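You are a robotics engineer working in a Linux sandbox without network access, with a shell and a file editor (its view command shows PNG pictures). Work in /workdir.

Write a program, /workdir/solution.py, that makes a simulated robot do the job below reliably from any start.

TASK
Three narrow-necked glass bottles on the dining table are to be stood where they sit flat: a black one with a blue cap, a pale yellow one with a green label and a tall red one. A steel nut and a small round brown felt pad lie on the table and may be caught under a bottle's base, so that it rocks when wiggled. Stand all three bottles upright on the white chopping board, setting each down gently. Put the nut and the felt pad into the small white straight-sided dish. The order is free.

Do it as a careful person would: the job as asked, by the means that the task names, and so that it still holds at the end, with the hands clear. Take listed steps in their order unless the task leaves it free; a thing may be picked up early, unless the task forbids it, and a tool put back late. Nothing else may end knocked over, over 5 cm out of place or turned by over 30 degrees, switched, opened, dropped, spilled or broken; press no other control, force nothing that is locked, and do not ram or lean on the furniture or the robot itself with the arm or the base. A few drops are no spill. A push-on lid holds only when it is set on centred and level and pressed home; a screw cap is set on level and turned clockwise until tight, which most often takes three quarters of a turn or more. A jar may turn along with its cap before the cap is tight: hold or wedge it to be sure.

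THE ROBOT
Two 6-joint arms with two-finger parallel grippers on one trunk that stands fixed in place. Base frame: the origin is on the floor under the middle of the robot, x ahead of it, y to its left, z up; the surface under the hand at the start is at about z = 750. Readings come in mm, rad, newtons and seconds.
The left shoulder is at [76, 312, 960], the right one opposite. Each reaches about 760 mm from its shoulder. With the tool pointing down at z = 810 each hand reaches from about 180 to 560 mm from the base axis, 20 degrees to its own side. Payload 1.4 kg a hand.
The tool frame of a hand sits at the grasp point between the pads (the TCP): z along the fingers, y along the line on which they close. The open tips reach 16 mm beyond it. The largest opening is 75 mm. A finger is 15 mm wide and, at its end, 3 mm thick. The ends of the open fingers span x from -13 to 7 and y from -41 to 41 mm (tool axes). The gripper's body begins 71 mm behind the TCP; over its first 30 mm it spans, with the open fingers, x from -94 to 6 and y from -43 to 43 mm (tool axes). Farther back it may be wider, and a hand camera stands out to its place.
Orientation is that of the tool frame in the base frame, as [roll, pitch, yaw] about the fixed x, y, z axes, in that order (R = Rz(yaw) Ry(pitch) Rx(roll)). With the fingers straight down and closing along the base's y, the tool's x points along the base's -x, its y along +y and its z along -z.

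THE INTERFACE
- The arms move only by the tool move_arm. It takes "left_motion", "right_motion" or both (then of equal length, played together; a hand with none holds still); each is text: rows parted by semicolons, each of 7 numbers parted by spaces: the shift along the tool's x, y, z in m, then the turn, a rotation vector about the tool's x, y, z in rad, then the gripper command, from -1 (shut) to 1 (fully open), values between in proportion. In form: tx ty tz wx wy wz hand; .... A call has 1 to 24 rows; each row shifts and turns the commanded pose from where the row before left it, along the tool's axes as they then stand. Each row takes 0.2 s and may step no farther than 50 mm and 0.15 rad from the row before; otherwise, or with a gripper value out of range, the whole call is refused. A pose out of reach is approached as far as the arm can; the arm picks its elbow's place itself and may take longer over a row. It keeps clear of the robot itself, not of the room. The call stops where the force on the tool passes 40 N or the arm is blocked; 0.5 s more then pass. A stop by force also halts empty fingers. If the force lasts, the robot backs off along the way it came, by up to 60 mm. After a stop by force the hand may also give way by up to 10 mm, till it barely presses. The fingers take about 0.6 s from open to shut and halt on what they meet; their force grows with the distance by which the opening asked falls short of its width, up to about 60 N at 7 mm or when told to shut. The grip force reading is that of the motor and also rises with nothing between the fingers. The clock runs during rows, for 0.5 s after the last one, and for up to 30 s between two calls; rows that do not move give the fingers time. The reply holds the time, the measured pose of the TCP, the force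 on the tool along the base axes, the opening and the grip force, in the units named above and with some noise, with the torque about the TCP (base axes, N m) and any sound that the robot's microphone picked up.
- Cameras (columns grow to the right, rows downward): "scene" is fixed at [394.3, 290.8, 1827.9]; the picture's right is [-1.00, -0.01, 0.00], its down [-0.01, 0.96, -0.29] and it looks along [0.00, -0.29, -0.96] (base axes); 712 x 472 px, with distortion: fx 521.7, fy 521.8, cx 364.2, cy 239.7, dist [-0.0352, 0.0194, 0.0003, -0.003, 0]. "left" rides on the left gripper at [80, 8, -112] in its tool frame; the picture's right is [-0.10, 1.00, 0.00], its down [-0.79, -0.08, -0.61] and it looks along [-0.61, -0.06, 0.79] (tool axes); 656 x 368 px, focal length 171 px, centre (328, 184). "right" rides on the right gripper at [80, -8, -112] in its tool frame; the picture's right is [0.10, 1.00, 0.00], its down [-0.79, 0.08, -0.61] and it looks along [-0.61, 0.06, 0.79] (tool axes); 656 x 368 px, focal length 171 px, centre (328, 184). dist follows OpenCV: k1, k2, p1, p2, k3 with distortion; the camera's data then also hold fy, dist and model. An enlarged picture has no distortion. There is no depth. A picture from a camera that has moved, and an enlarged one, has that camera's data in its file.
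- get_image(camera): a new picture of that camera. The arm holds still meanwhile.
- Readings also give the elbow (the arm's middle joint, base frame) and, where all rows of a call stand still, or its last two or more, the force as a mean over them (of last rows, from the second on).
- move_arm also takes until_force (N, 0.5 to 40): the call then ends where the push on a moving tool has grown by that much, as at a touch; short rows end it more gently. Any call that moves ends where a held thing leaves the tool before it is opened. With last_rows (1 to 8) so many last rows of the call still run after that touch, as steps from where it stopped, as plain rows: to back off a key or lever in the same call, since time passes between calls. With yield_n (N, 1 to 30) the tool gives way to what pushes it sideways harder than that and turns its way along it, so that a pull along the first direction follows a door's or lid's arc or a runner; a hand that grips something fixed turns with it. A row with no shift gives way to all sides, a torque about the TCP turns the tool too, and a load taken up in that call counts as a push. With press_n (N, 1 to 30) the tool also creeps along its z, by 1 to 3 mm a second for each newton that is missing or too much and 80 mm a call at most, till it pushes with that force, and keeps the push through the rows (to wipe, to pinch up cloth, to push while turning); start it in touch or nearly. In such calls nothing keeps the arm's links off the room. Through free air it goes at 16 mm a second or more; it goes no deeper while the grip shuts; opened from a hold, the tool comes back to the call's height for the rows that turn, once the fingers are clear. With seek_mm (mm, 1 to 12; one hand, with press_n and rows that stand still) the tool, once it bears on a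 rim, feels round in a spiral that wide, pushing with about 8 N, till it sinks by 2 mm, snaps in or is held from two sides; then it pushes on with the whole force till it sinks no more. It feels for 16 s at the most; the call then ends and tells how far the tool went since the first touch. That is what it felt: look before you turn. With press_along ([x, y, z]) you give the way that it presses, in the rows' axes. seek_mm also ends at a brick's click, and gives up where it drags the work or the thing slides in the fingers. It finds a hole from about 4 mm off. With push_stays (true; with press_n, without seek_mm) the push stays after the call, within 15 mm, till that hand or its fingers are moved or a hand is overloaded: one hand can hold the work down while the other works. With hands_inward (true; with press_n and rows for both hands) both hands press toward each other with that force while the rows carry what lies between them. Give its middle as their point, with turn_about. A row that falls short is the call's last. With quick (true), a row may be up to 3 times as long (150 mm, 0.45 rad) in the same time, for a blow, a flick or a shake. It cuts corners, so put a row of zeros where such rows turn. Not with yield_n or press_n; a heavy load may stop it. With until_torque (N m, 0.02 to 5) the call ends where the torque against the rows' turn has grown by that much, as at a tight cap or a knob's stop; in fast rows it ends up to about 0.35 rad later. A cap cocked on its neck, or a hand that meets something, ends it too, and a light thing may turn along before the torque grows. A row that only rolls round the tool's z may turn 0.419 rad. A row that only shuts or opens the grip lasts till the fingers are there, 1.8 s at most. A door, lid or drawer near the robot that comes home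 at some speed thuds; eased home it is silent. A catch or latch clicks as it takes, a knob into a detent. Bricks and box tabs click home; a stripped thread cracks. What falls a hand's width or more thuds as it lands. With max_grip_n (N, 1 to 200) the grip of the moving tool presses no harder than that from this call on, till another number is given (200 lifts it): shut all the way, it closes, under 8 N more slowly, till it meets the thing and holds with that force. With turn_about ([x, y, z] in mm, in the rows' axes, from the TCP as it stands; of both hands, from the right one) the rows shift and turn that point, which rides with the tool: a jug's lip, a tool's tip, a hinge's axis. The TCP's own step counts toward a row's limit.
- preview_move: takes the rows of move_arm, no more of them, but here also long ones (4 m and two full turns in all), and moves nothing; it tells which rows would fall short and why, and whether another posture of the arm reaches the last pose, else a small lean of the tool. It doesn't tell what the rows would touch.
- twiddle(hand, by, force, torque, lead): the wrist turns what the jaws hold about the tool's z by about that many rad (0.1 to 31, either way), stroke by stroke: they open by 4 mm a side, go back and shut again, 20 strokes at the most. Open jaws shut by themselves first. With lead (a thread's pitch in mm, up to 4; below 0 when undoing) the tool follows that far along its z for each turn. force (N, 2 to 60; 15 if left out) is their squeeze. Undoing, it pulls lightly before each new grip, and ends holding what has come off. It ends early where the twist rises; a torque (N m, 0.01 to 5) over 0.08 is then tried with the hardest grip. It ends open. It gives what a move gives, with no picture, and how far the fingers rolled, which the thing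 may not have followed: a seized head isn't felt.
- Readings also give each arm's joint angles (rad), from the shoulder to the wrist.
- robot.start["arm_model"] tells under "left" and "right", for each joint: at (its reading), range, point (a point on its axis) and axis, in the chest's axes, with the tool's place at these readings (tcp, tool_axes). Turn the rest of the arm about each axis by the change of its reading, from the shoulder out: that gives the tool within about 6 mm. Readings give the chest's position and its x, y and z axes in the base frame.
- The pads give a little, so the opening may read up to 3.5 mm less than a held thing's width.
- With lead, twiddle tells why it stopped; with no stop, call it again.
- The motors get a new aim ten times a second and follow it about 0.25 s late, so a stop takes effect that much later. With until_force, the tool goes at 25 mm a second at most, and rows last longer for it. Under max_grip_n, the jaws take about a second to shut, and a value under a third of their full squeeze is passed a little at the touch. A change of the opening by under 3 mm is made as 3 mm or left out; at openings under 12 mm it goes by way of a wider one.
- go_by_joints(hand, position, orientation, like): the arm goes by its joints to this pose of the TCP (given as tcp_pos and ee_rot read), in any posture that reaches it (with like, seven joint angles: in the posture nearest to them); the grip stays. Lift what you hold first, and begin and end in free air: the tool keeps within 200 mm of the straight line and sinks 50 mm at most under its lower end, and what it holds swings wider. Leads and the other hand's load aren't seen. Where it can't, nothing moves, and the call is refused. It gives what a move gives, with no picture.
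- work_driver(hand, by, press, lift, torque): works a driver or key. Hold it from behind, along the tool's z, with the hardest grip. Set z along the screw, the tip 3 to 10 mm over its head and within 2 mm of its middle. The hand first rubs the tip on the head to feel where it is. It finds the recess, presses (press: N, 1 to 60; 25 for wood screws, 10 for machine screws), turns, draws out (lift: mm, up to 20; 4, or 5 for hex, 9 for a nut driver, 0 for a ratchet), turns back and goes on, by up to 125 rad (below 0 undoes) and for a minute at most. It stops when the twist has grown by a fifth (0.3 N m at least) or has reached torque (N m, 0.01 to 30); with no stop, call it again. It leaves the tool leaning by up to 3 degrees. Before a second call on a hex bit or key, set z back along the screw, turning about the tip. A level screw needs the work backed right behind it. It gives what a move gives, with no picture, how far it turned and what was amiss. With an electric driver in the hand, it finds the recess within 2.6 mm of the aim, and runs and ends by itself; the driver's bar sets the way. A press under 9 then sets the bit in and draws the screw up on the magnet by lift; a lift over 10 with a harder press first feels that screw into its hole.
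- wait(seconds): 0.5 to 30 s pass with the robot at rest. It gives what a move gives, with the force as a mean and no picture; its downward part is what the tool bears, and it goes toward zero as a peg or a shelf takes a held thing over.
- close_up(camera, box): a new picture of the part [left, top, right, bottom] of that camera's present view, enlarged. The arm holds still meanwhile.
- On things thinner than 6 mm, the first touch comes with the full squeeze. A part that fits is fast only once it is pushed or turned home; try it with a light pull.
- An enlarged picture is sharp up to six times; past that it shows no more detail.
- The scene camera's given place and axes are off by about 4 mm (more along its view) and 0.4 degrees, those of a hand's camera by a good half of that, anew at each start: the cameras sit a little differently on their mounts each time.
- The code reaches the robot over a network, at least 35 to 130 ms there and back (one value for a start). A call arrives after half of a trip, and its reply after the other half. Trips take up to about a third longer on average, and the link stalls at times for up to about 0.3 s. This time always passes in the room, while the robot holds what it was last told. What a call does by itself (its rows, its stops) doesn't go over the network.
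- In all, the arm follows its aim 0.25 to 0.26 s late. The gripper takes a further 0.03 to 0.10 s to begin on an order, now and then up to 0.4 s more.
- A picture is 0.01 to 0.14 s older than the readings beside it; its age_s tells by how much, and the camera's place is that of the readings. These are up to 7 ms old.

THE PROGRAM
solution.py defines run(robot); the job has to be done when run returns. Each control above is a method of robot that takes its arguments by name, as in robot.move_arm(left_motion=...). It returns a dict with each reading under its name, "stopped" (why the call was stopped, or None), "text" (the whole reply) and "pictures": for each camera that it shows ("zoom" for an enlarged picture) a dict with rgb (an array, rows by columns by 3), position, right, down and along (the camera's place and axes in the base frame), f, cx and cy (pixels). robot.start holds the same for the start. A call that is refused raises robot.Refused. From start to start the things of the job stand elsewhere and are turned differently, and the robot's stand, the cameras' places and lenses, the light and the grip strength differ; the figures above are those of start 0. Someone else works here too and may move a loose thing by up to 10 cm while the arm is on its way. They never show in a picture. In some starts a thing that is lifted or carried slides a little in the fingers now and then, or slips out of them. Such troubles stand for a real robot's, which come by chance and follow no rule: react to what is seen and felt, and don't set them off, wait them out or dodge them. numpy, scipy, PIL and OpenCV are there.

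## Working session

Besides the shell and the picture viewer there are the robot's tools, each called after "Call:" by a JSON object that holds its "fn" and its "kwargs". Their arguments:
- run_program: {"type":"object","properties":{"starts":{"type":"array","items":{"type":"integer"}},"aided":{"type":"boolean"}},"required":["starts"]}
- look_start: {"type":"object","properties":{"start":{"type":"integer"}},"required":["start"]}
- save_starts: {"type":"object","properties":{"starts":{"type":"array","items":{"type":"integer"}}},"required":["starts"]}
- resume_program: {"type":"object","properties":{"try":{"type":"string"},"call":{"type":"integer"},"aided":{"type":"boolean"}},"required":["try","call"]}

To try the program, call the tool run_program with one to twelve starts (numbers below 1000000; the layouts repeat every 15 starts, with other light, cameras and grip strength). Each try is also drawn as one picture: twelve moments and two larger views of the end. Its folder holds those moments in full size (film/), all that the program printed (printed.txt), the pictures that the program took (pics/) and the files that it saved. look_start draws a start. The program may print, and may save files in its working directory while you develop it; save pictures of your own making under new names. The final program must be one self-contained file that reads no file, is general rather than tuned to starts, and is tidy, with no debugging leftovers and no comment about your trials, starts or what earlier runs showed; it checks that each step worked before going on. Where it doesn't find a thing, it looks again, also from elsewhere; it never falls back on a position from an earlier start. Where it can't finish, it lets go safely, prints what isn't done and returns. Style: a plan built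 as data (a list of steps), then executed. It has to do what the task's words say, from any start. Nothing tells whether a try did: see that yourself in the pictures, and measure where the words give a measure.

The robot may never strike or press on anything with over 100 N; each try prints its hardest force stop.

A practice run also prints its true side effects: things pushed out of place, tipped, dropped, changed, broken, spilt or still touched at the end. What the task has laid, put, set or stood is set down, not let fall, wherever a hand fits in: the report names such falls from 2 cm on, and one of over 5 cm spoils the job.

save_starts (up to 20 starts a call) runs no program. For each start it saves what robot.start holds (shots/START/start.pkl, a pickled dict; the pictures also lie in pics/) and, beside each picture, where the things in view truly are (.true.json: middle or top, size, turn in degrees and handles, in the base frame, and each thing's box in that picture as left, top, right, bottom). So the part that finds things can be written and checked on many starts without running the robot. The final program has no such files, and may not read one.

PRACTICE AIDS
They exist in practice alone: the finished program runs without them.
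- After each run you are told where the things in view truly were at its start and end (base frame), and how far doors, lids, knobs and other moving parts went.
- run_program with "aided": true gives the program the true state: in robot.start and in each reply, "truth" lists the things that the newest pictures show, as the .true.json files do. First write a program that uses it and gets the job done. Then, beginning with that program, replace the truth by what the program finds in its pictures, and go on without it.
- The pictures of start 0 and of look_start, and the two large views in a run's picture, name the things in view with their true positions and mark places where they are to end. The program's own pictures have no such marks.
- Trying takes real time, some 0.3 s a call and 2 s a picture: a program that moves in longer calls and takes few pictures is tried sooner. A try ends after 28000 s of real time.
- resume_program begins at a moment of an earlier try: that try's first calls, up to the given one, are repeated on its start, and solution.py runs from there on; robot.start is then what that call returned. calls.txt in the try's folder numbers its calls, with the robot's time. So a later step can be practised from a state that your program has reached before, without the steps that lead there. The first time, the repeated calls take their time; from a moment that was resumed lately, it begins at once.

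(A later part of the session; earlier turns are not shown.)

View /workdir/m0.png

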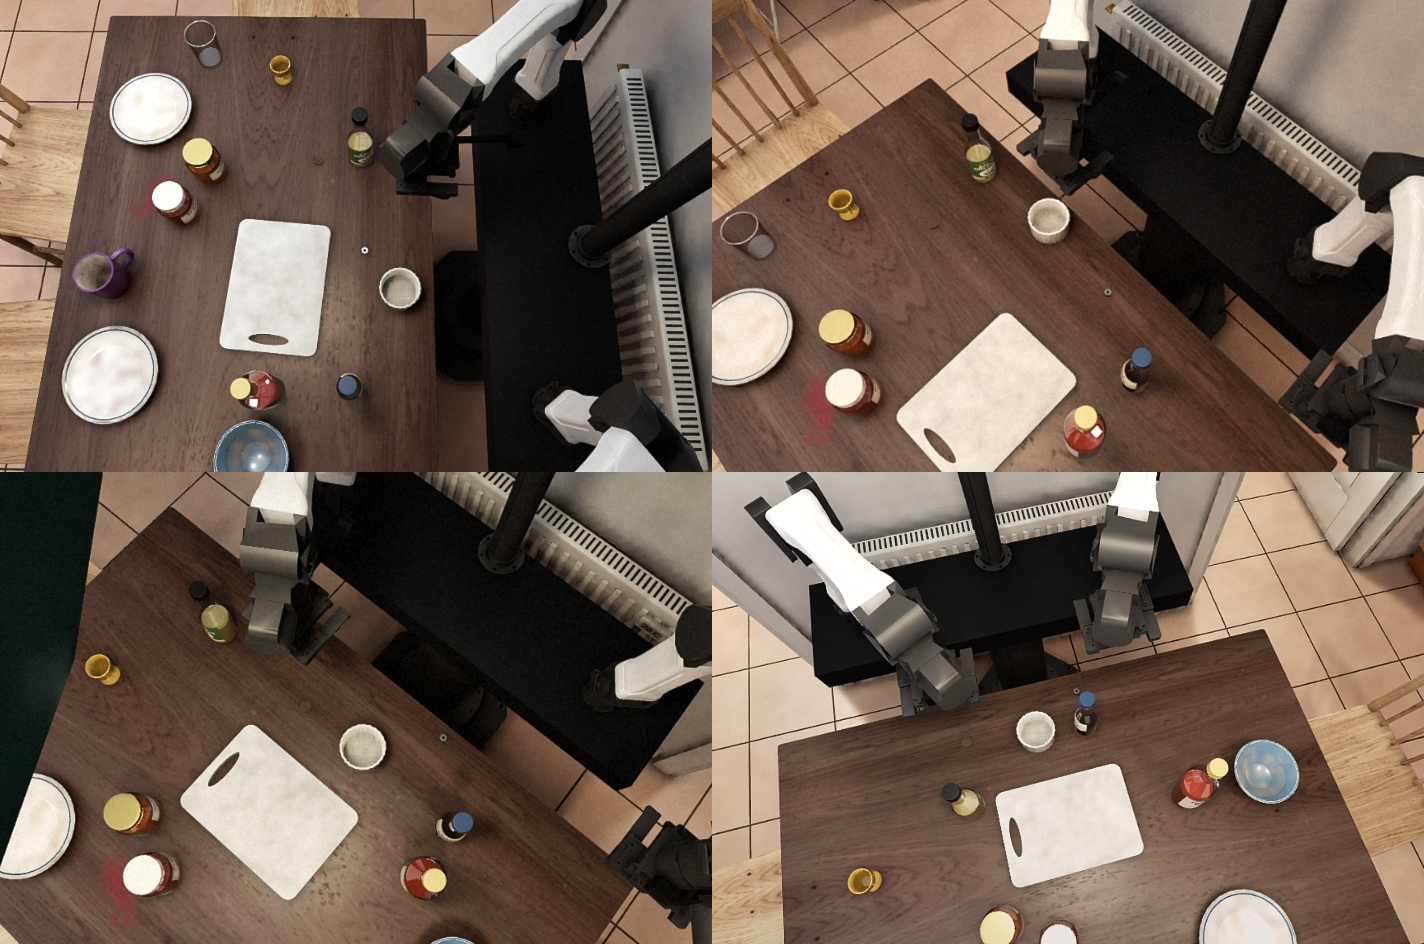

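View /workdir/m1.png

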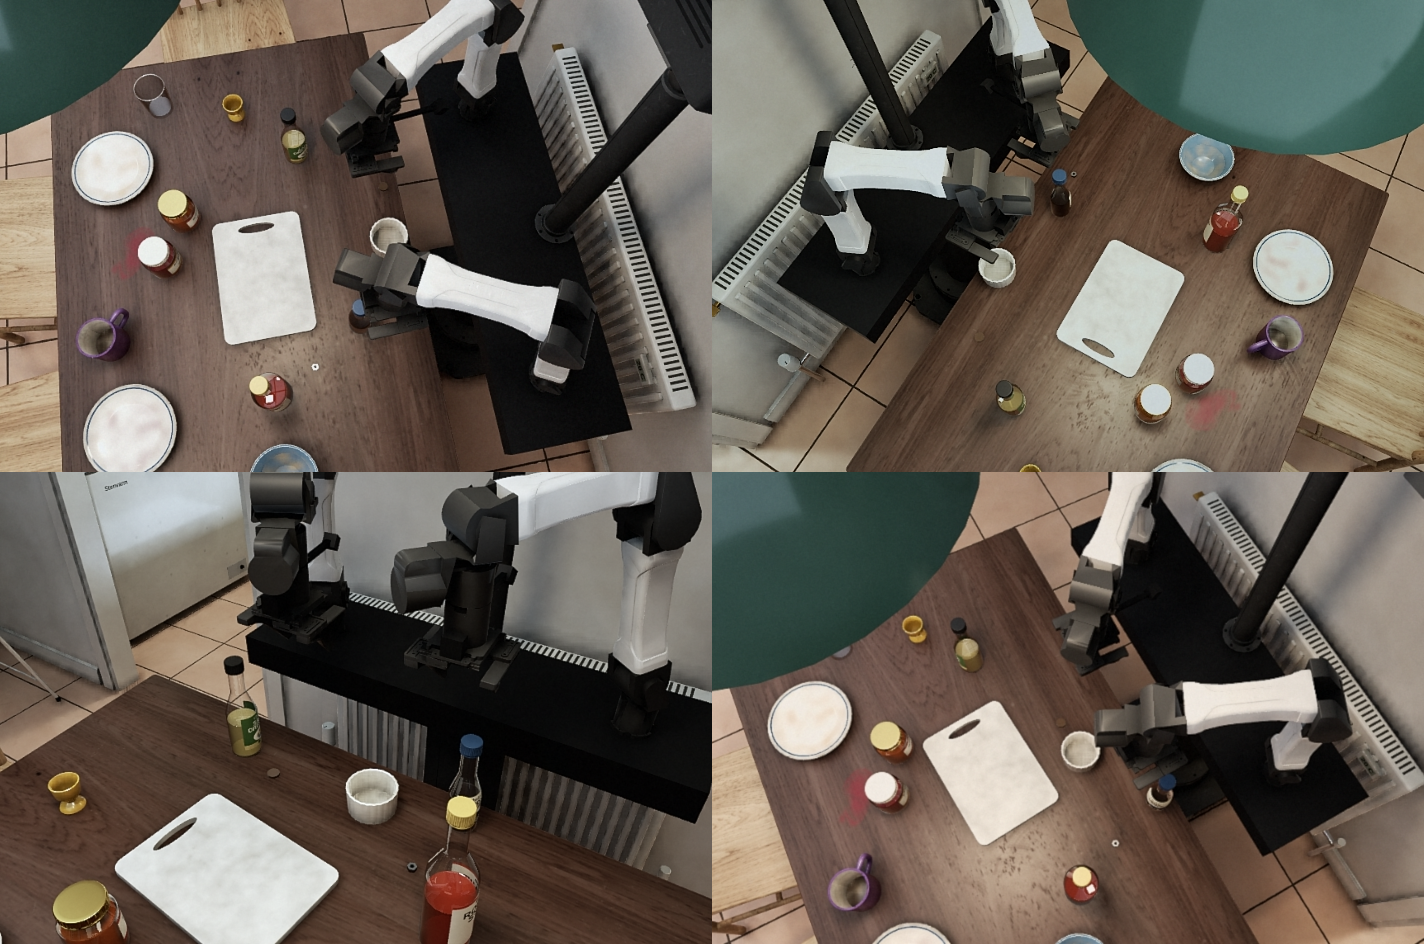

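View /workdir/m2.png

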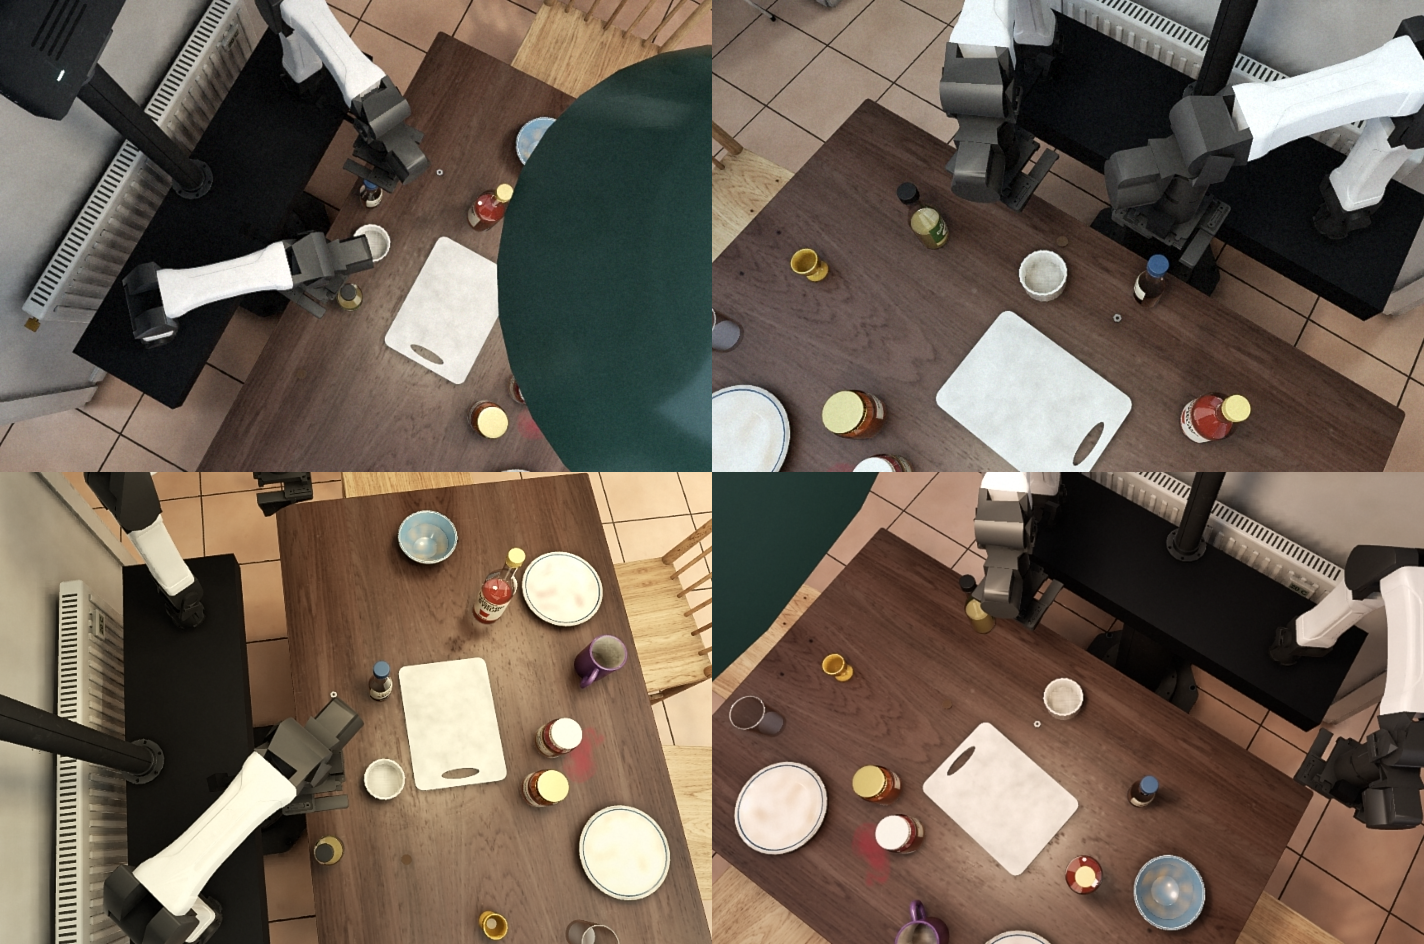

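View /workdir/m3.png

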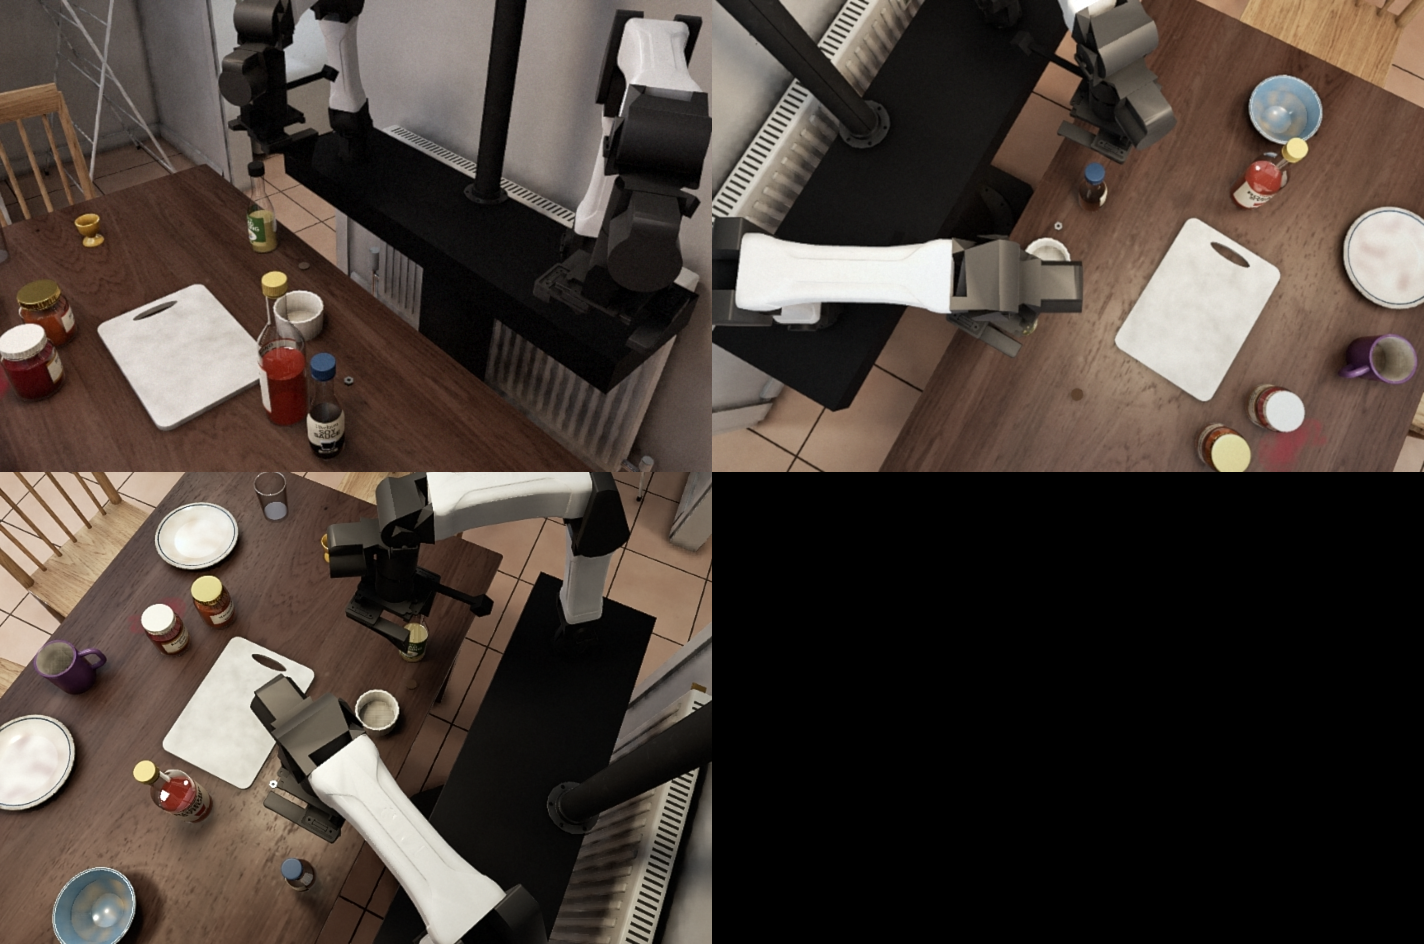

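```bash
mkdir -p /workdir/dev; cd /workdir; cat > dev/a1.py <<'E'
import pickle, json, numpy as np, cv2
from scipy.spatial.transform import Rotation as Ro
from scipy.optimize import least_squares
np.set_printoptions(precision=2,suppress=True,linewidth=150)
for s in [0,1,5,9]:
    d=pickle.load(open(f'shots/{s}/start.pkl','rb'))
    for h in ['left','right']:
        m=d['arm_model'][h]; P=np.array(m['point']);A=np.array(m['axis']);T=np.array(m['tool_axes']);t=np.array(m['tcp']);q=m['at']
        z=T[2];x=T[0]
        # J5/J6 intersection
        s_=np.linalg.lstsq(np.c_[A[5],-A[6]],P[6]-P[5],rcond=None)[0]
        W=P[5]+s_[0]*A[5]
        rad=np.cross(A[1],[0,0,1])
        u=P[3]-P[1];f=P[4]-P[3];w=W-P[4]
        ang=lambda v:np.arctan2(v@rad,v[2])
        print(s,h,P[0],np.linalg.norm((P[1]-P[0])[:2]).round(2),np.linalg.norm(u).round(2),np.linalg.norm(f).round(2),np.linalg.norm(w).round(2),T@(t-W),'ang',round(ang(u)-q[1],4),round(ang(f)-q[1]-q[3],4),round(ang(w)-q[1]-q[3]-q[4],4))
def proj(p,X):
    R=np.array([p['right'],p['down'],p['along']]);c=(X-p['position'])@R.T
    if 'dist' in p:
        K=np.array([[p['f'],0,p['cx']],[0,p['fy'],p['cy']],[0,0,1]])
        return cv2.projectPoints(c.reshape(-1,3),np.zeros(3),np.zeros(3),K,p['dist'])[0].reshape(-1,2)
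    return c[...,:2]/c[...,2:]*p['f']+[p['cx'],p['cy']]
for s in range(15):
    d=pickle.load(open(f'shots/{s}/start.pkl','rb'))
    out=[]
    for c in ['scene','left','right']:
        p=d['pictures'][c]
        for t in json.load(open(f'shots/{s}/pics/000_{c}.true.json'))['things']:
            if t['name'] in('steel nut','felt pad'):
                b=np.array(t['box']);out.append((c[0],np.round((b[:2]+b[2:])/2-proj(p,np.array([t['centre']]))[0],1).tolist()))
    print(s,out)
E
python3 dev/a1.py
```

```text
0 left [ 60.  300.  -40.9] 20.0 263.97 252.28 74.06 [ 43.94  -0.03 166.33] ang -0.0002 -0.2405 -0.0002
0 right [  60.  -300.   -40.9] 19.99 263.99 252.2 73.99 [ 43.96  -0.03 166.29] ang 0.0 -0.2404 -0.0006
1 left [ 60.  300.  -40.9] 20.03 264.01 252.34 74.04 [ 43.99   0.08 166.24] ang -0.0003 -0.2401 0.0015
1 right [  60.  -300.   -40.9] 19.98 264.01 252.2 74.0 [ 44.    -0.07 166.34] ang 0.0 -0.2403 -0.0009
5 left [ 60.  300.  -40.9] 19.96 263.97 252.26 73.95 [ 44.04  -0.02 166.28] ang 0.0002 -0.2402 -0.0001
5 right [  60.  -300.   -40.9] 19.99 263.96 252.24 74.01 [ 44.03  -0.01 166.29] ang -0.0001 -0.2405 -0.0009
9 left [ 60.  300.  -40.9] 20.05 264.02 252.2 73.94 [ 43.99  -0.09 166.32] ang -0.0003 -0.24 -6.2835
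9 right [  60.  -300.   -40.9] 19.99 264.05 252.23 74.08 [ 43.99   0.01 166.3 ] ang 0.0 -0.2402 0.0Traceback (most recent call last):
  File "/workdir/dev/a1.py", line 30, in <module>
    b=np.array(t['box']);out.append((c[0],np.round((b[:2]+b[2:])/2-proj(p,np.array([t['centre']]))[0],1).tolist()))
               ~^^^^^^^
KeyError: 'box'
```

```bash
cd /workdir; sed -i "s/if t\['name'\] in('steel nut','felt pad'):/if t['name'] in('steel nut','felt pad') and 'box' in t:/" dev/a1.py; python3 dev/a1.py | tail -15; cat shots/0/pics/000_right.true.json; python3 -c "
from PIL import Image
im=Image.new('RGB',(656*2,368*2))
for i,(s,c) in enumerate([(3,'left'),(3,'right'),(6,'left'),(8,'right')]):
    im.paste(Image.open(f'/workdir/shots/{s}/pics/000_{c}.png'),((i%2)*656,(i//2)*368))
im.save(f'/workdir/m0.png')
"
```

```text
0 [('s', [0.4, 0.2]), ('s', [0.7, 0.3]), ('l', [-4.8, 1.2]), ('l', [-2.3, 1.9])]
1 [('s', [1.0, 0.3]), ('s', [0.3, -0.0]), ('l', [1.1, -11.9]), ('l', [0.3, -14.8]), ('r', [2.1, 0.9]), ('r', [1.0, -3.4])]
2 [('s', [1.1, 1.4]), ('s', [0.7, 3.2]), ('l', [5.8, 3.8]), ('l', [14.9, 3.2]), ('r', [0.4, 2.9]), ('r', [0.6, 2.3])]
3 [('s', [2.4, 1.7]), ('s', [2.3, 1.2]), ('l', [-6.3, 3.5]), ('l', [-4.8, 7.2]), ('r', [3.0, -3.2]), ('r', [2.9, 2.6])]
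4 [('s', [-2.8, -0.1]), ('s', [-3.0, 0.5]), ('l', [5.2, -9.0]), ('r', [-0.1, -11.3])]
5 [('s', [-1.8, -1.7]), ('s', [-2.3, -1.6]), ('l', [-5.5, -1.5]), ('l', [-11.8, 3.6]), ('r', [-0.1, 0.6]), ('r', [-0.4, -4.7])]
6 [('s', [5.2, -1.4]), ('s', [4.9, -1.6]), ('l', [-6.1, -3.8]), ('r', [2.2, 6.5]), ('r', [2.6, -0.5])]
7 [('s', [-1.1, 0.0]), ('s', [-1.9, -1.0]), ('l', [5.2, -3.1]), ('r', [15.2, 2.5]), ('r', [8.1, 0.5])]
8 [('s', [-2.6, 2.0]), ('s', [-1.6, 3.4]), ('l', [-2.1, -4.8]), ('r', [25.3, -7.6]), ('r', [13.9, 5.6])]
9 [('s', [3.0, 1.1]), ('s', [2.9, 1.0]), ('l', [7.7, -5.9]), ('r', [7.0, 11.6]), ('r', [7.9, 10.7])]
10 [('s', [1.2, 0.4]), ('s', [1.5, -0.8]), ('l', [-8.0, 4.4]), ('l', [-12.4, 7.7]), ('r', [6.2, -0.6]), ('r', [3.4, -0.9])]
11 [('s', [-1.0, -1.4]), ('s', [-1.6, -1.7]), ('l', [-4.5, 3.9]), ('l', [-2.9, 4.8]), ('r', [-1.0, -0.9])]
12 [('s', [-8.2, 1.3]), ('s', [-7.4, 0.9]), ('l', [-8.3, -16.8]), ('l', [-23.4, -39.3]), ('r', [5.2, 10.4]), ('r', [7.3, 4.5])]
13 [('s', [-1.6, 2.9]), ('s', [-1.7, 4.2]), ('l', [-5.8, -2.4]), ('l', [-9.0, -1.0]), ('r', [6.5, 3.0]), ('r', [6.0, 4.2])]
14 [('s', [-1.1, 9.6]), ('s', [-0.4, 7.4]), ('l', [-6.6, -5.0]), ('r', [5.1, -4.4]), ('r', [-0.6, -0.7])]
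{"time_s": 0.0, "things": [{"name": "soy sauce bottle", "centre": [423.0, 269.0, 835.0], "size": [50.0, 50.0, 170.0], "yaw": -45.0, "tilt": 0, "foot_top_z": [750.0, 920.0], "box": [447, 172, 517, 239]}, {"name": "chopping board", "centre": [582.0, 63.0, 755.0], "size": [280.0, 200.0, 11.0], "yaw": 85.0, "tilt": 0, "foot_top_z": [750.0, 761.0], "box": [319, 185, 422, 235]}, {"name": "steel nut", "centre": [398.0, -16.0, 753.0], "size": [15.0, 15.0, 6.0], "yaw": 4.0, "tilt": 0, "foot_top_z": [750.0, 756.0]}, {"name": "ramekin", "centre": [325.0, 73.0, 773.0], "size": [84.0, 82.0, 45.0], "yaw": -121.0, "tilt": 0, "foot_top_z": [750.0, 795.0], "box": [380, 120, 427, 165]}, {"name": "salad dressing bottle", "centre": [411.0, -239.0, 845.0], "size": [56.0, 56.0, 190.0], "yaw": -138.0, "tilt": 0, "foot_top_z": [750.0, 940.0], "box": [216, 151, 273, 222]}, {"name": "felt pad", "centre": [506.0, -228.0, 752.0], "size": [22.0, 22.0, 4.0], "yaw": -155.0, "tilt": 0, "foot_top_z": [750.0, 754.0]}, {"name": "rosehip syrup bottle", "centre": [586.0, 278.0, 875.0], "size": [68.0, 68.0, 250.0], "yaw": 102.0, "tilt": 0, "foot_top_z": [750.0, 1000.0], "box": [428, 212, 492, 312]}, {"name": "used cereal bowl", "centre": [600.0, 400.0, 780.0], "size": [136.0, 133.0, 59.0], "yaw": -90.0, "tilt": 0, "foot_top_z": [750.0, 809.0], "box": [452, 217, 497, 249]}]}
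```

View /workdir/m0.png

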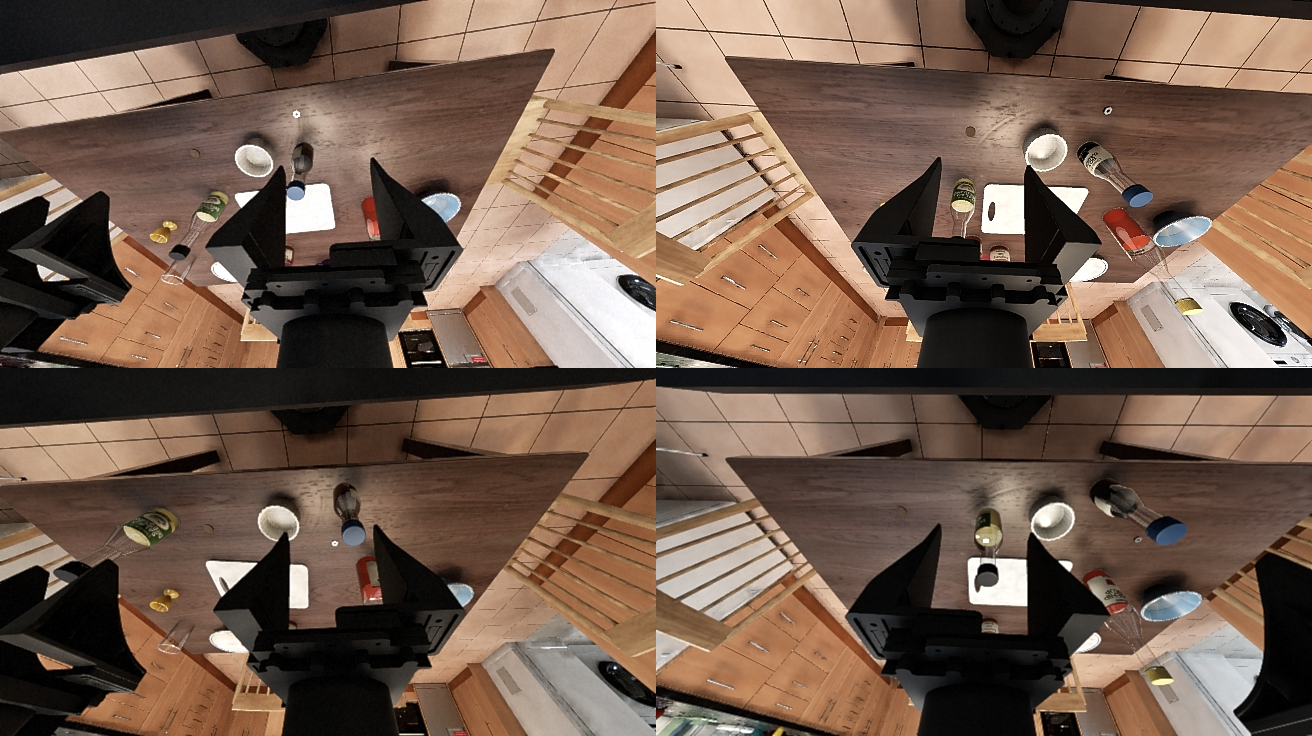

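```bash
cd /workdir; cat > dev/kin.py <<'E'
import numpy as np, cv2, pickle, time
from scipy.spatial.transform import Rotation
np.set_printoptions(precision=2,suppress=True,linewidth=170)
UP = np.array([0., 0., 1.])
SIDE = {'left': 1., 'right': -1.}
LIMITS = np.array([[-2.583, 3.019], [-1.536, 2.059], [0.035, 3.054], [-1.536, 1.536], [0.035, 3.107], [-2.059, 2.059]])
def rot(v): return Rotation.from_rotvec(v).as_matrix()
def rotvec(R): return Rotation.from_matrix(R).as_rotvec()
def tool_axes(yaw, pitch):
    c, s = np.cos(yaw), np.sin(yaw)
    z = np.array([c*np.cos(pitch), s*np.cos(pitch), -np.sin(pitch)])
    y = np.array([-s, c, 0.])
    return np.c_[np.cross(y, z), y, z]
def ik(hand, p, R):
    s = SIDE[hand]
    base = np.array([60., 300.*s, 960.])
    x, z = R[:, 0], R[:, 2]
    W = p - 166.3*z - 44.*x
    phi = np.arctan2(W[1]-base[1], W[0]-base[0])
    rad = np.array([np.cos(phi), np.sin(phi), 0.]); n = np.cross(UP, rad)
    total = np.arctan2(z@rad, z[2]) % (2*np.pi)
    d = np.sin(total)*rad+np.cos(total)*UP
    J4 = W-74.*d
    sh = base+20*rad
    v = J4-sh; L = np.linalg.norm(v)
    if L > 516.: return None
    a = np.arctan2(v@rad, v[2])
    if a < -1: a += 2*np.pi
    q2 = a-np.arccos(np.clip((264.**2+L*L-252.24**2)/(2*264*L), -1, 1))
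    bend = np.pi-np.arccos(np.clip((264.**2+252.24**2-L*L)/(2*264*252.24), -1, 1))
    q3 = bend+0.2402
    q4 = total-q2-q3
    a5 = np.cross(d, n)
    tw = np.arctan2(np.cross(d, z)@a5, d@z)
    x0 = -a5
    roll = np.arctan2(np.cross(x0, x)@z, x0@x)
    return np.array([-s*phi, q2, q3, q4, np.pi/2+s*tw, -s*roll])
def pose_of(r, h):
    return np.array(r[h+'_tcp_pos'], float), Rotation.from_euler('xyz', r[h+'_ee_rot']).as_matrix()
def rows_to(p0, R0, p1, R1, grip, step=40., turn=0.12):
    w = rotvec(R0.T@R1)
    n = int(max(1, np.ceil(np.linalg.norm(p1-p0)/step), np.ceil(np.linalg.norm(w)/turn)))
    out = []; R = R0
    for i in range(n):
        out.append(list(R.T@(p1-p0)/n/1000)+list(w/n)+[grip]); R = R@rot(w/n)
    return out
def text(rows): return '; '.join(' '.join('%.6f' % v for v in r) for r in rows)
def proj(p, X):
    X=np.asarray(X,float)
    R=np.array([p['right'],p['down'],p['along']]);c=(X-p['position'])@R.T
    if 'dist' in p:
        K=np.array([[p['f'],0,p['cx']],[0,p['fy'],p['cy']],[0,0,1]])
        return cv2.projectPoints(c.reshape(-1,3),np.zeros(3),np.zeros(3),K,np.array(p['dist'],float))[0].reshape(X.shape[:-1]+(2,))
    return c[...,:2]/c[...,2:]*p['f']+[p['cx'],p['cy']]
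E
cat > dev/t.py <<'E'
import sys; sys.path.insert(0,'dev')
from kin import *
for s in [0,1,5,9]:
    d=pickle.load(open(f'shots/{s}/start.pkl','rb'))
    for h in SIDE:
        print(np.round(ik(h,*pose_of(d,h)),3).tolist(), d[h+'_joint angles'])
for h in SIDE:
    s=SIDE[h]
    print(ik(h,np.array([130,520*s,1060.]),tool_axes(s*1.0,np.pi/2-0.2)))
E
python3 dev/t.py
cat > dev/e1.py <<'E'
def run(robot):
    r = robot.start
    cmd = {h: pose_of(r, h) for h in SIDE}
    def rep(r, tag):
        for h in SIDE:
            p, R = pose_of(r, h)
            print(tag, h, 'err', p-cmd[h][0], np.degrees(rotvec(R@cmd[h][1].T)), r[h+'_force'], r['stopped'], r['time'])
    def both(goals):
        rows = {h: rows_to(*cmd[h], *goals[h], 1) for h in SIDE}
        n = max(len(v) for v in rows.values())
        for h in SIDE: rows[h] += [[0]*6+[1]]*(n-len(rows[h]))
        r = robot.move_arm(left_motion=text(rows['left']), right_motion=text(rows['right']))
        cmd.update(goals); rep(r, 'both'); return r
    r = both({h: (np.array([cmd[h][0][0]-20, cmd[h][0][1], 1050.]), tool_axes(0, np.pi/2-0.3)) for h in SIDE})
    print(r['text']); print(r.keys(), r['pictures'].keys())
    r = both({h: (np.array([260, 400*SIDE[h], 1060.]), tool_axes(0.3*SIDE[h], np.pi/2-0.3)) for h in SIDE})
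    r = both({h: (np.array([130, 520*SIDE[h], 1060.]), tool_axes(1.1*SIDE[h], np.pi/2-0.3)) for h in SIDE})
    r = robot.get_image(camera='scene')
    print(r['text']); print(r.keys())
    sc = r['pictures']['scene']; truth = r['truth']
    print(truth)
    out = {'scene': sc, 'truth': truth, 'zoom': {}}
    things = truth['things'] if isinstance(truth, dict) else truth
    for t in things:
        if 'box' in t and t['name'] not in ('used cereal bowl', 'egg cup'):
            b = t['box']; cx, cy = (b[0]+b[2])/2, (b[1]+b[3])/2
            w = max(60, (b[2]-b[0])/2+10, (b[3]-b[1])*.75+10); hh = w*472/712
            box = [int(max(0, cx-w)), int(max(0, cy-hh)), int(min(712, cx+w)), int(min(472, cy+hh))]
            z = robot.close_up(camera='scene', box=box)
            p = z['pictures']['zoom']
            print(t['name'], box, p['rgb'].shape, {k: v for k, v in p.items() if k != 'rgb'})
            out['zoom'][t['name']] = p
    print(z['text'])
    pickle.dump(out, open('e1.pkl', 'wb'))
E
cat dev/kin.py dev/e1.py > solution.py
```

```text
[-0.643, 0.091, 1.571, 1.473, 1.583, -0.638] [-0.644, 0.091, 0.0, 1.571, 1.473, 1.583, -0.639]
[0.716, 0.184, 1.556, 1.4, 1.575, 0.712] [0.716, 0.185, 0.0, 1.555, 1.4, 1.576, 0.712]
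[-0.561, 0.078, 1.679, 1.378, 1.574, -0.557] [-0.56, 0.079, 0.0, 1.679, 1.379, 1.574, -0.557]
[0.718, 0.188, 1.549, 1.403, 1.563, 0.717] [0.717, 0.187, 0.0, 1.55, 1.401, 1.564, 0.716]
[0.742, 0.24, 1.485, 1.41, 1.563, 0.738] [0.742, 0.239, 0.0, 1.485, 1.41, 1.564, 0.738]
[0.448, 0.132, 1.478, 1.528, 1.565, 0.45] [0.449, 0.131, 0.0, 1.478, 1.529, 1.566, 0.45]
[0.724, 0.206, 1.534, 1.414, 1.571, 0.721] [0.724, 0.206, 0.0, 1.534, 1.414, 1.573, 0.723]
[0.482, 0.17, 1.572, 1.39, 1.564, 0.482] [0.482, 0.171, 0.0, 1.573, 1.389, 1.564, 0.482]
[-1.25 -0.12  1.6   1.47  1.52 -0.25]
[-1.25 -0.12  1.6   1.47  1.52 -0.25]
```

Call:
{"fn": "run_program", "kwargs": {"starts": [6,12], "aided": true}}

```text
start 6: the program crashed; ended at 6 s after 4 calls; force stops 0; side effects: none; picture: runs/002_start6/film.png
truly, at the start (base frame, mm): soy sauce bottle middle [303.0, 114.0, 835.0], turned 169.0 degrees; chopping board middle [575.0, -137.0, 755.0], turned -96.0 degrees; steel nut middle [425.0, 90.0, 753.0], turned -158.0 degrees; ramekin middle [346.0, -26.0, 773.0], turned -130.0 degrees; salad dressing bottle middle [339.0, -297.0, 845.0], turned -144.0 degrees; felt pad middle [369.0, -212.0, 752.0], turned 156.0 degrees; rosehip syrup bottle middle [503.0, 180.0, 875.0], turned -155.0 degrees
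truly, at the end (base frame, mm): soy sauce bottle middle [303.0, 114.0, 835.0], turned 169.0 degrees; chopping board middle [575.0, -137.0, 755.0], turned -96.0 degrees; steel nut middle [425.0, 90.0, 753.0], turned -158.0 degrees; ramekin middle [346.0, -26.0, 773.0], turned -130.0 degrees; salad dressing bottle middle [339.0, -297.0, 845.0], turned -144.0 degrees; felt pad middle [369.0, -212.0, 752.0], turned 156.0 degrees; rosehip syrup bottle middle [503.0, 180.0, 875.0], turned -155.0 degrees
 allow a turn about the tool's z of: [3.142, -1.047]
right joints allow a turn about the tool's z of: [1.571, -2.793]
chest position: [-0.0, -0.1, 960.1]
chest axes: [[1.0, 0.0, 0.0], [0.0, 1.0, 0.0], [0.0, 0.0, 1.0]]
dict_keys(['stopped', 'text', 'time', 'left_tcp_pos', 'left_ee_rot', 'left_force', 'left_torque', 'left_opening', 'left_grasp_force', 'left_joint angles', 'left_elbow', 'right_tcp_pos', 'right_ee_rot', 'right_force', 'right_torque', 'right_opening', 'right_grasp_force', 'right_joint angles', 'right_elbow', "left joints allow a turn about the tool's z of", "right joints allow a turn about the tool's z of", 'chest position', 'chest axes', 'truth', 'pictures']) dict_keys([])
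both left err [ 0.  -0.5 -0.3] [-0.09  0.57  0.06] [-0.1, -1.9, -0.2] None 3.5
both right err [-1.6  1.4 -1.7] [-0.15  0.17 -0.04] [-2.7, 1.8, -1.6] None 3.5
both left err [-0.3 -3.  -0.9] [-0.37  0.16 -0.32] [0.9, -1.2, -0.6] None 5.5
both right err [1.6 2.6 0.4] [0.27 0.1  0.43] [0.8, 1.0, 1.2] None 5.5
taken
dict_keys(['stopped', 'text', 'taken', 'truth', 'pictures'])
[{'name': 'soy sauce bottle', 'centre': [303.0, 114.0, 835.0], 'size': [50.0, 50.0, 170.0], 'yaw': 169.0, 'tilt': 0, 'foot_top_z': [750.0, 920.0]}, {'name': 'chopping board', 'centre': [575.0, -137.0, 755.0], 'size': [280.0, 200.0, 11.0], 'yaw': -96.0, 'tilt': 0, 'foot_top_z': [750.0, 761.0]}, {'name': 'steel nut', 'centre': [425.0, 90.0, 753.0], 'size': [15.0, 15.0, 6.0], 'yaw': -158.0, 'tilt': 0, 'foot_top_z': [750.0, 756.0]}, {'name': 'ramekin', 'centre': [346.0, -26.0, 773.0], 'size': [84.0, 82.0, 45.0], 'yaw': -130.0, 'tilt': 0, 'foot_top_z': [750.0, 795.0]}, {'name': 'salad dressing bottle', 'centre': [339.0, -297.0, 845.0], 'size': [56.0, 56.0, 190.0], 'yaw': -144.0, 'tilt': 0, 'foot_top_z': [750.0, 940.0]}, {'name': 'felt pad', 'centre': [369.0, -212.0, 752.0], 'size': [22.0, 22.0, 4.0], 'yaw': 156.0, 'tilt': 0, 'foot_top_z': [750.0, 754.0]}, {'name': 'rosehip syrup bottle', 'centre': [503.0, 180.0, 875.0], 'size': [68.0, 68.0, 250.0], 'yaw': -155.0, 'tilt': 0, 'foot_top_z': [750.0, 1000.0]}]
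Traceback (most recent call last):
  File "solution.py", line 87, in run
    print(z['text'])
          ^
UnboundLocalError: cannot access local variable 'z' where it is not associated with a value

start 12: the program crashed; ended at 6 s after 4 calls; force stops 0; side effects: none; picture: runs/002_start12/film.png
truly, at the start (base frame, mm): soy sauce bottle middle [515.0, 223.0, 835.0], turned 150.0 degrees; chopping board middle [590.0, -80.0, 755.0], turned -90.0 degrees; steel nut middle [418.0, 147.0, 753.0], turned 84.0 degrees; ramekin middle [405.0, -11.0, 773.0], turned -66.0 degrees; salad dressing bottle middle [327.0, -260.0, 845.0], turned 73.0 degrees; felt pad middle [303.0, -149.0, 752.0], turned 48.0 degrees; rosehip syrup bottle middle [523.0, 132.0, 875.0], turned 21.0 degrees; used cereal bowl middle [600.0, 350.0, 780.0], turned -90.0 degrees
truly, at the end (base frame, mm): soy sauce bottle middle [515.0, 223.0, 835.0], turned 150.0 degrees; chopping board middle [590.0, -80.0, 755.0], turned -90.0 degrees; steel nut middle [418.0, 147.0, 753.0], turned 84.0 degrees; ramekin middle [405.0, -11.0, 773.0], turned -66.0 degrees; salad dressing bottle middle [327.0, -260.0, 845.0], turned 73.0 degrees; felt pad middle [303.0, -149.0, 752.0], turned 48.0 degrees; rosehip syrup bottle middle [523.0, 132.0, 875.0], turned 21.0 degrees
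joints allow a turn about the tool's z of: [1.396, -2.967]
right joints allow a turn about the tool's z of: [1.396, -2.793]
chest position: [-0.1, -0.1, 960.2]
chest axes: [[1.0, 0.0, 0.0], [0.0, 1.0, 0.0], [0.0, 0.0, 1.0]]
dict_keys(['stopped', 'text', 'time', 'left_tcp_pos', 'left_ee_rot', 'left_force', 'left_torque', 'left_opening', 'left_grasp_force', 'left_joint angles', 'left_elbow', 'right_tcp_pos', 'right_ee_rot', 'right_force', 'right_torque', 'right_opening', 'right_grasp_force', 'right_joint angles', 'right_elbow', "left joints allow a turn about the tool's z of", "right joints allow a turn about the tool's z of", 'chest position', 'chest axes', 'truth', 'pictures']) dict_keys([])
both left err [ 1.5  0.8 -1. ] [-0.22  0.05  0.03] [0.0, 2.6, 2.4] None 3.3
both right err [-0.4  0.8 -0.5] [-0.15  0.17  0.02] [-3.3, 2.5, -5.7] None 3.3
both left err [-0.8 -1.7 -1.1] [-0.06  0.13 -0.4 ] [-0.7, -3.7, -4.8] None 5.5
both right err [ 0.   3.4 -1.3] [0.22 0.21 0.23] [1.4, 3.1, -4.5] None 5.5
taken
dict_keys(['stopped', 'text', 'taken', 'truth', 'pictures'])
[{'name': 'soy sauce bottle', 'centre': [515.0, 223.0, 835.0], 'size': [50.0, 50.0, 170.0], 'yaw': 150.0, 'tilt': 0, 'foot_top_z': [750.0, 920.0]}, {'name': 'chopping board', 'centre': [590.0, -80.0, 755.0], 'size': [280.0, 200.0, 11.0], 'yaw': -90.0, 'tilt': 0, 'foot_top_z': [750.0, 761.0]}, {'name': 'steel nut', 'centre': [418.0, 147.0, 753.0], 'size': [15.0, 15.0, 6.0], 'yaw': 84.0, 'tilt': 0, 'foot_top_z': [750.0, 756.0]}, {'name': 'ramekin', 'centre': [405.0, -11.0, 773.0], 'size': [84.0, 82.0, 45.0], 'yaw': -66.0, 'tilt': 0, 'foot_top_z': [750.0, 795.0]}, {'name': 'salad dressing bottle', 'centre': [327.0, -260.0, 845.0], 'size': [56.0, 56.0, 190.0], 'yaw': 73.0, 'tilt': 0, 'foot_top_z': [750.0, 940.0]}, {'name':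 'felt pad', 'centre': [303.0, -149.0, 752.0], 'size': [22.0, 22.0, 4.0], 'yaw': 48.0, 'tilt': 0, 'foot_top_z': [750.0, 754.0]}, {'name': 'rosehip syrup bottle', 'centre': [523.0, 132.0, 875.0], 'size': [68.0, 68.0, 250.0], 'yaw': 21.0, 'tilt': 0, 'foot_top_z': [750.0, 1000.0]}]
Traceback (most recent call last):
  File "solution.py", line 87, in run
    print(z['text'])
          ^
UnboundLocalError: cannot access local variable 'z' where it is not associated with a value
```

```bash
cd /workdir; cat > dev/e1.py <<'E'
def run(robot):
    r = robot.start
    cmd = {h: pose_of(r, h) for h in SIDE}
    def both(goals):
        rows = {h: rows_to(*cmd[h], *goals[h], 1) for h in SIDE}
        n = max(len(v) for v in rows.values())
        for h in SIDE: rows[h] += [[0]*6+[1]]*(n-len(rows[h]))
        r = robot.move_arm(left_motion=text(rows['left']), right_motion=text(rows['right']))
        cmd.update(goals); return r
    r = both({h: (np.array([cmd[h][0][0]-20, cmd[h][0][1], 1050.]), tool_axes(0, np.pi/2-0.3)) for h in SIDE})
    r = both({h: (np.array([260, 400*SIDE[h], 1060.]), tool_axes(0.3*SIDE[h], np.pi/2-0.3)) for h in SIDE})
    r = both({h: (np.array([130, 520*SIDE[h], 1060.]), tool_axes(1.1*SIDE[h], np.pi/2-0.3)) for h in SIDE})
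    r = robot.get_image(camera='scene')
    sc = r['pictures']['scene']; truth = r['truth']
    out = {'scene': sc, 'truth': truth, 'zoom': {}}
    for t in truth:
        if t['name'] not in ('used cereal bowl', 'egg cup'):
            c = np.array(t['centre']); s = np.array(t['size']); s[:2] = s[:2].max()
            P = proj(sc, c+s/2*np.array([[i, j, k] for i in (-1, 1) for j in (-1, 1) for k in (-1, 1)]))
            b = np.r_[P.min(0), P.max(0)]; cx, cy = (b[0]+b[2])/2, (b[1]+b[3])/2
            w = max(60, (b[2]-b[0])/2+10, (b[3]-b[1])*.75+10); hh = w*472/712
            box = [int(max(0, cx-w)), int(max(0, cy-hh)), int(min(712, cx+w)), int(min(472, cy+hh))]
            z = robot.close_up(camera='scene', box=box)
            p = z['pictures']['zoom']
            out['zoom'][t['name']] = p; p['box'] = box
    print(t['name'], box, p['rgb'].shape, {k: v for k, v in p.items() if k != 'rgb'}, z['text'])
    pickle.dump(out, open('e1.pkl', 'wb'))
E
cat dev/kin.py dev/e1.py > solution.py
```

```text
(no output)
```

Call:
{"fn": "run_program", "kwargs": {"starts": [6,12], "aided": true}}

```text
start 6: the program ran to its end; ended at 6 s after 11 calls; force stops 0; side effects: none; picture: runs/003_start6/film.png
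truly, at the start (base frame, mm): soy sauce bottle middle [303.0, 114.0, 835.0], turned 169.0 degrees; chopping board middle [575.0, -137.0, 755.0], turned -96.0 degrees; steel nut middle [425.0, 90.0, 753.0], turned -158.0 degrees; ramekin middle [346.0, -26.0, 773.0], turned -130.0 degrees; salad dressing bottle middle [339.0, -297.0, 845.0], turned -144.0 degrees; felt pad middle [369.0, -212.0, 752.0], turned 156.0 degrees; rosehip syrup bottle middle [503.0, 180.0, 875.0], turned -155.0 degrees
truly, at the end (base frame, mm): soy sauce bottle middle [303.0, 114.0, 835.0], turned 169.0 degrees; chopping board middle [575.0, -137.0, 755.0], turned -96.0 degrees; steel nut middle [425.0, 90.0, 753.0], turned -158.0 degrees; ramekin middle [346.0, -26.0, 773.0], turned -130.0 degrees; salad dressing bottle middle [339.0, -297.0, 845.0], turned -144.0 degrees; felt pad middle [369.0, -212.0, 752.0], turned 156.0 degrees; rosehip syrup bottle middle [503.0, 180.0, 875.0], turned -155.0 degrees
rosehip syrup bottle [295, 300, 605, 472] (475, 712, 3) {'position': array([ 952.2,  335.2, 1482.9]), 'right': array([-0.52,  0.86,  0.  ]), 'down': array([ 0.52,  0.31, -0.8 ]), 'along': array([-0.68, -0.41, -0.6 ]), 'f': 1390.4, 'cx': 157.1, 'cy': -82.1, 'age_s': 0.089, 'box': [295, 300, 605, 472]} 2.27 times; it has an f, cx and cy of its own

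start 12: the program ran to its end; ended at 7 s after 11 calls; force stops 0; side effects: none; picture: runs/003_start12/film.png
truly, at the start (base frame, mm): soy sauce bottle middle [515.0, 223.0, 835.0], turned 150.0 degrees; chopping board middle [590.0, -80.0, 755.0], turned -90.0 degrees; steel nut middle [418.0, 147.0, 753.0], turned 84.0 degrees; ramekin middle [405.0, -11.0, 773.0], turned -66.0 degrees; salad dressing bottle middle [327.0, -260.0, 845.0], turned 73.0 degrees; felt pad middle [303.0, -149.0, 752.0], turned 48.0 degrees; rosehip syrup bottle middle [523.0, 132.0, 875.0], turned 21.0 degrees; used cereal bowl middle [600.0, 350.0, 780.0], turned -90.0 degrees
truly, at the end (base frame, mm): soy sauce bottle middle [515.0, 223.0, 835.0], turned 150.0 degrees; chopping board middle [590.0, -80.0, 755.0], turned -90.0 degrees; steel nut middle [418.0, 147.0, 753.0], turned 84.0 degrees; ramekin middle [405.0, -11.0, 773.0], turned -66.0 degrees; salad dressing bottle middle [327.0, -260.0, 845.0], turned 73.0 degrees; felt pad middle [303.0, -149.0, 752.0], turned 48.0 degrees; rosehip syrup bottle middle [523.0, 132.0, 875.0], turned 21.0 degrees
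rosehip syrup bottle [142, 249, 430, 440] (475, 712, 3) {'position': array([ 821.8,  680.2, 1483.1]), 'right': array([-0.79,  0.62,  0.  ]), 'down': array([ 0.35,  0.45, -0.82]), 'along': array([-0.51, -0.65, -0.57]), 'f': 1506.1, 'cx': 548.7, 'cy': -21.9, 'age_s': 0.104, 'box': [142, 249, 430, 440]} 2.46 times; it has an f, cx and cy of its own
```

```bash
cd /workdir; ls -R runs/003_start6 | head -50; cat runs/003_start6/calls.txt | cut -c1-150; python3 -c "
import pickle, numpy as np
from PIL import Image
d=pickle.load(open('runs/003_start6/e1.pkl','rb'));e=pickle.load(open('runs/003_start12/e1.pkl','rb'))
im=Image.new('RGB',(712*2,475*3))
L=[d['zoom']['soy sauce bottle'],d['zoom']['salad dressing bottle'],e['zoom']['rosehip syrup bottle'],d['zoom']['felt pad'],d['zoom']['steel nut'],d['zoom']['ramekin']]
for i,p in enumerate(L): im.paste(Image.fromarray(p['rgb']),((i%2)*712,(i//2)*475))
im.save('m0.png')
"
```

```text
runs/003_start6:
calls.txt
e1.pkl
film
film.png
pics
printed.txt
solution.py

runs/003_start6/film:
00_0s.png
01_0s.png
02_6s.png
03_6s.png
04_6s.png
05_6s.png
06_6s.png
07_6s.png
08_6s.png
09_6s.png
10_6s.png
11_6s.png

runs/003_start6/pics:
000_left.json
000_left.png
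000_right.json
000_right.png
000_scene.json
000_scene.png
005_scene.json
005_scene.png
006_zoom.json
006_zoom.png
007_zoom.json
007_zoom.png
008_zoom.json
008_zoom.png
009_zoom.json
009_zoom.png
010_zoom.json
010_zoom.png
011_zoom.json
011_zoom.png
012_zoom.json
012_zoom.png
1 1.2 s move_arm
2 3.5 s move_arm
3 5.5 s move_arm
4 5.5 s get_image
5 5.6 s close_up
6 5.7 s close_up
7 5.8 s close_up
8 5.8 s close_up
9 5.9 s close_up
10 6.0 s close_up
11 6.0 s close_up
```

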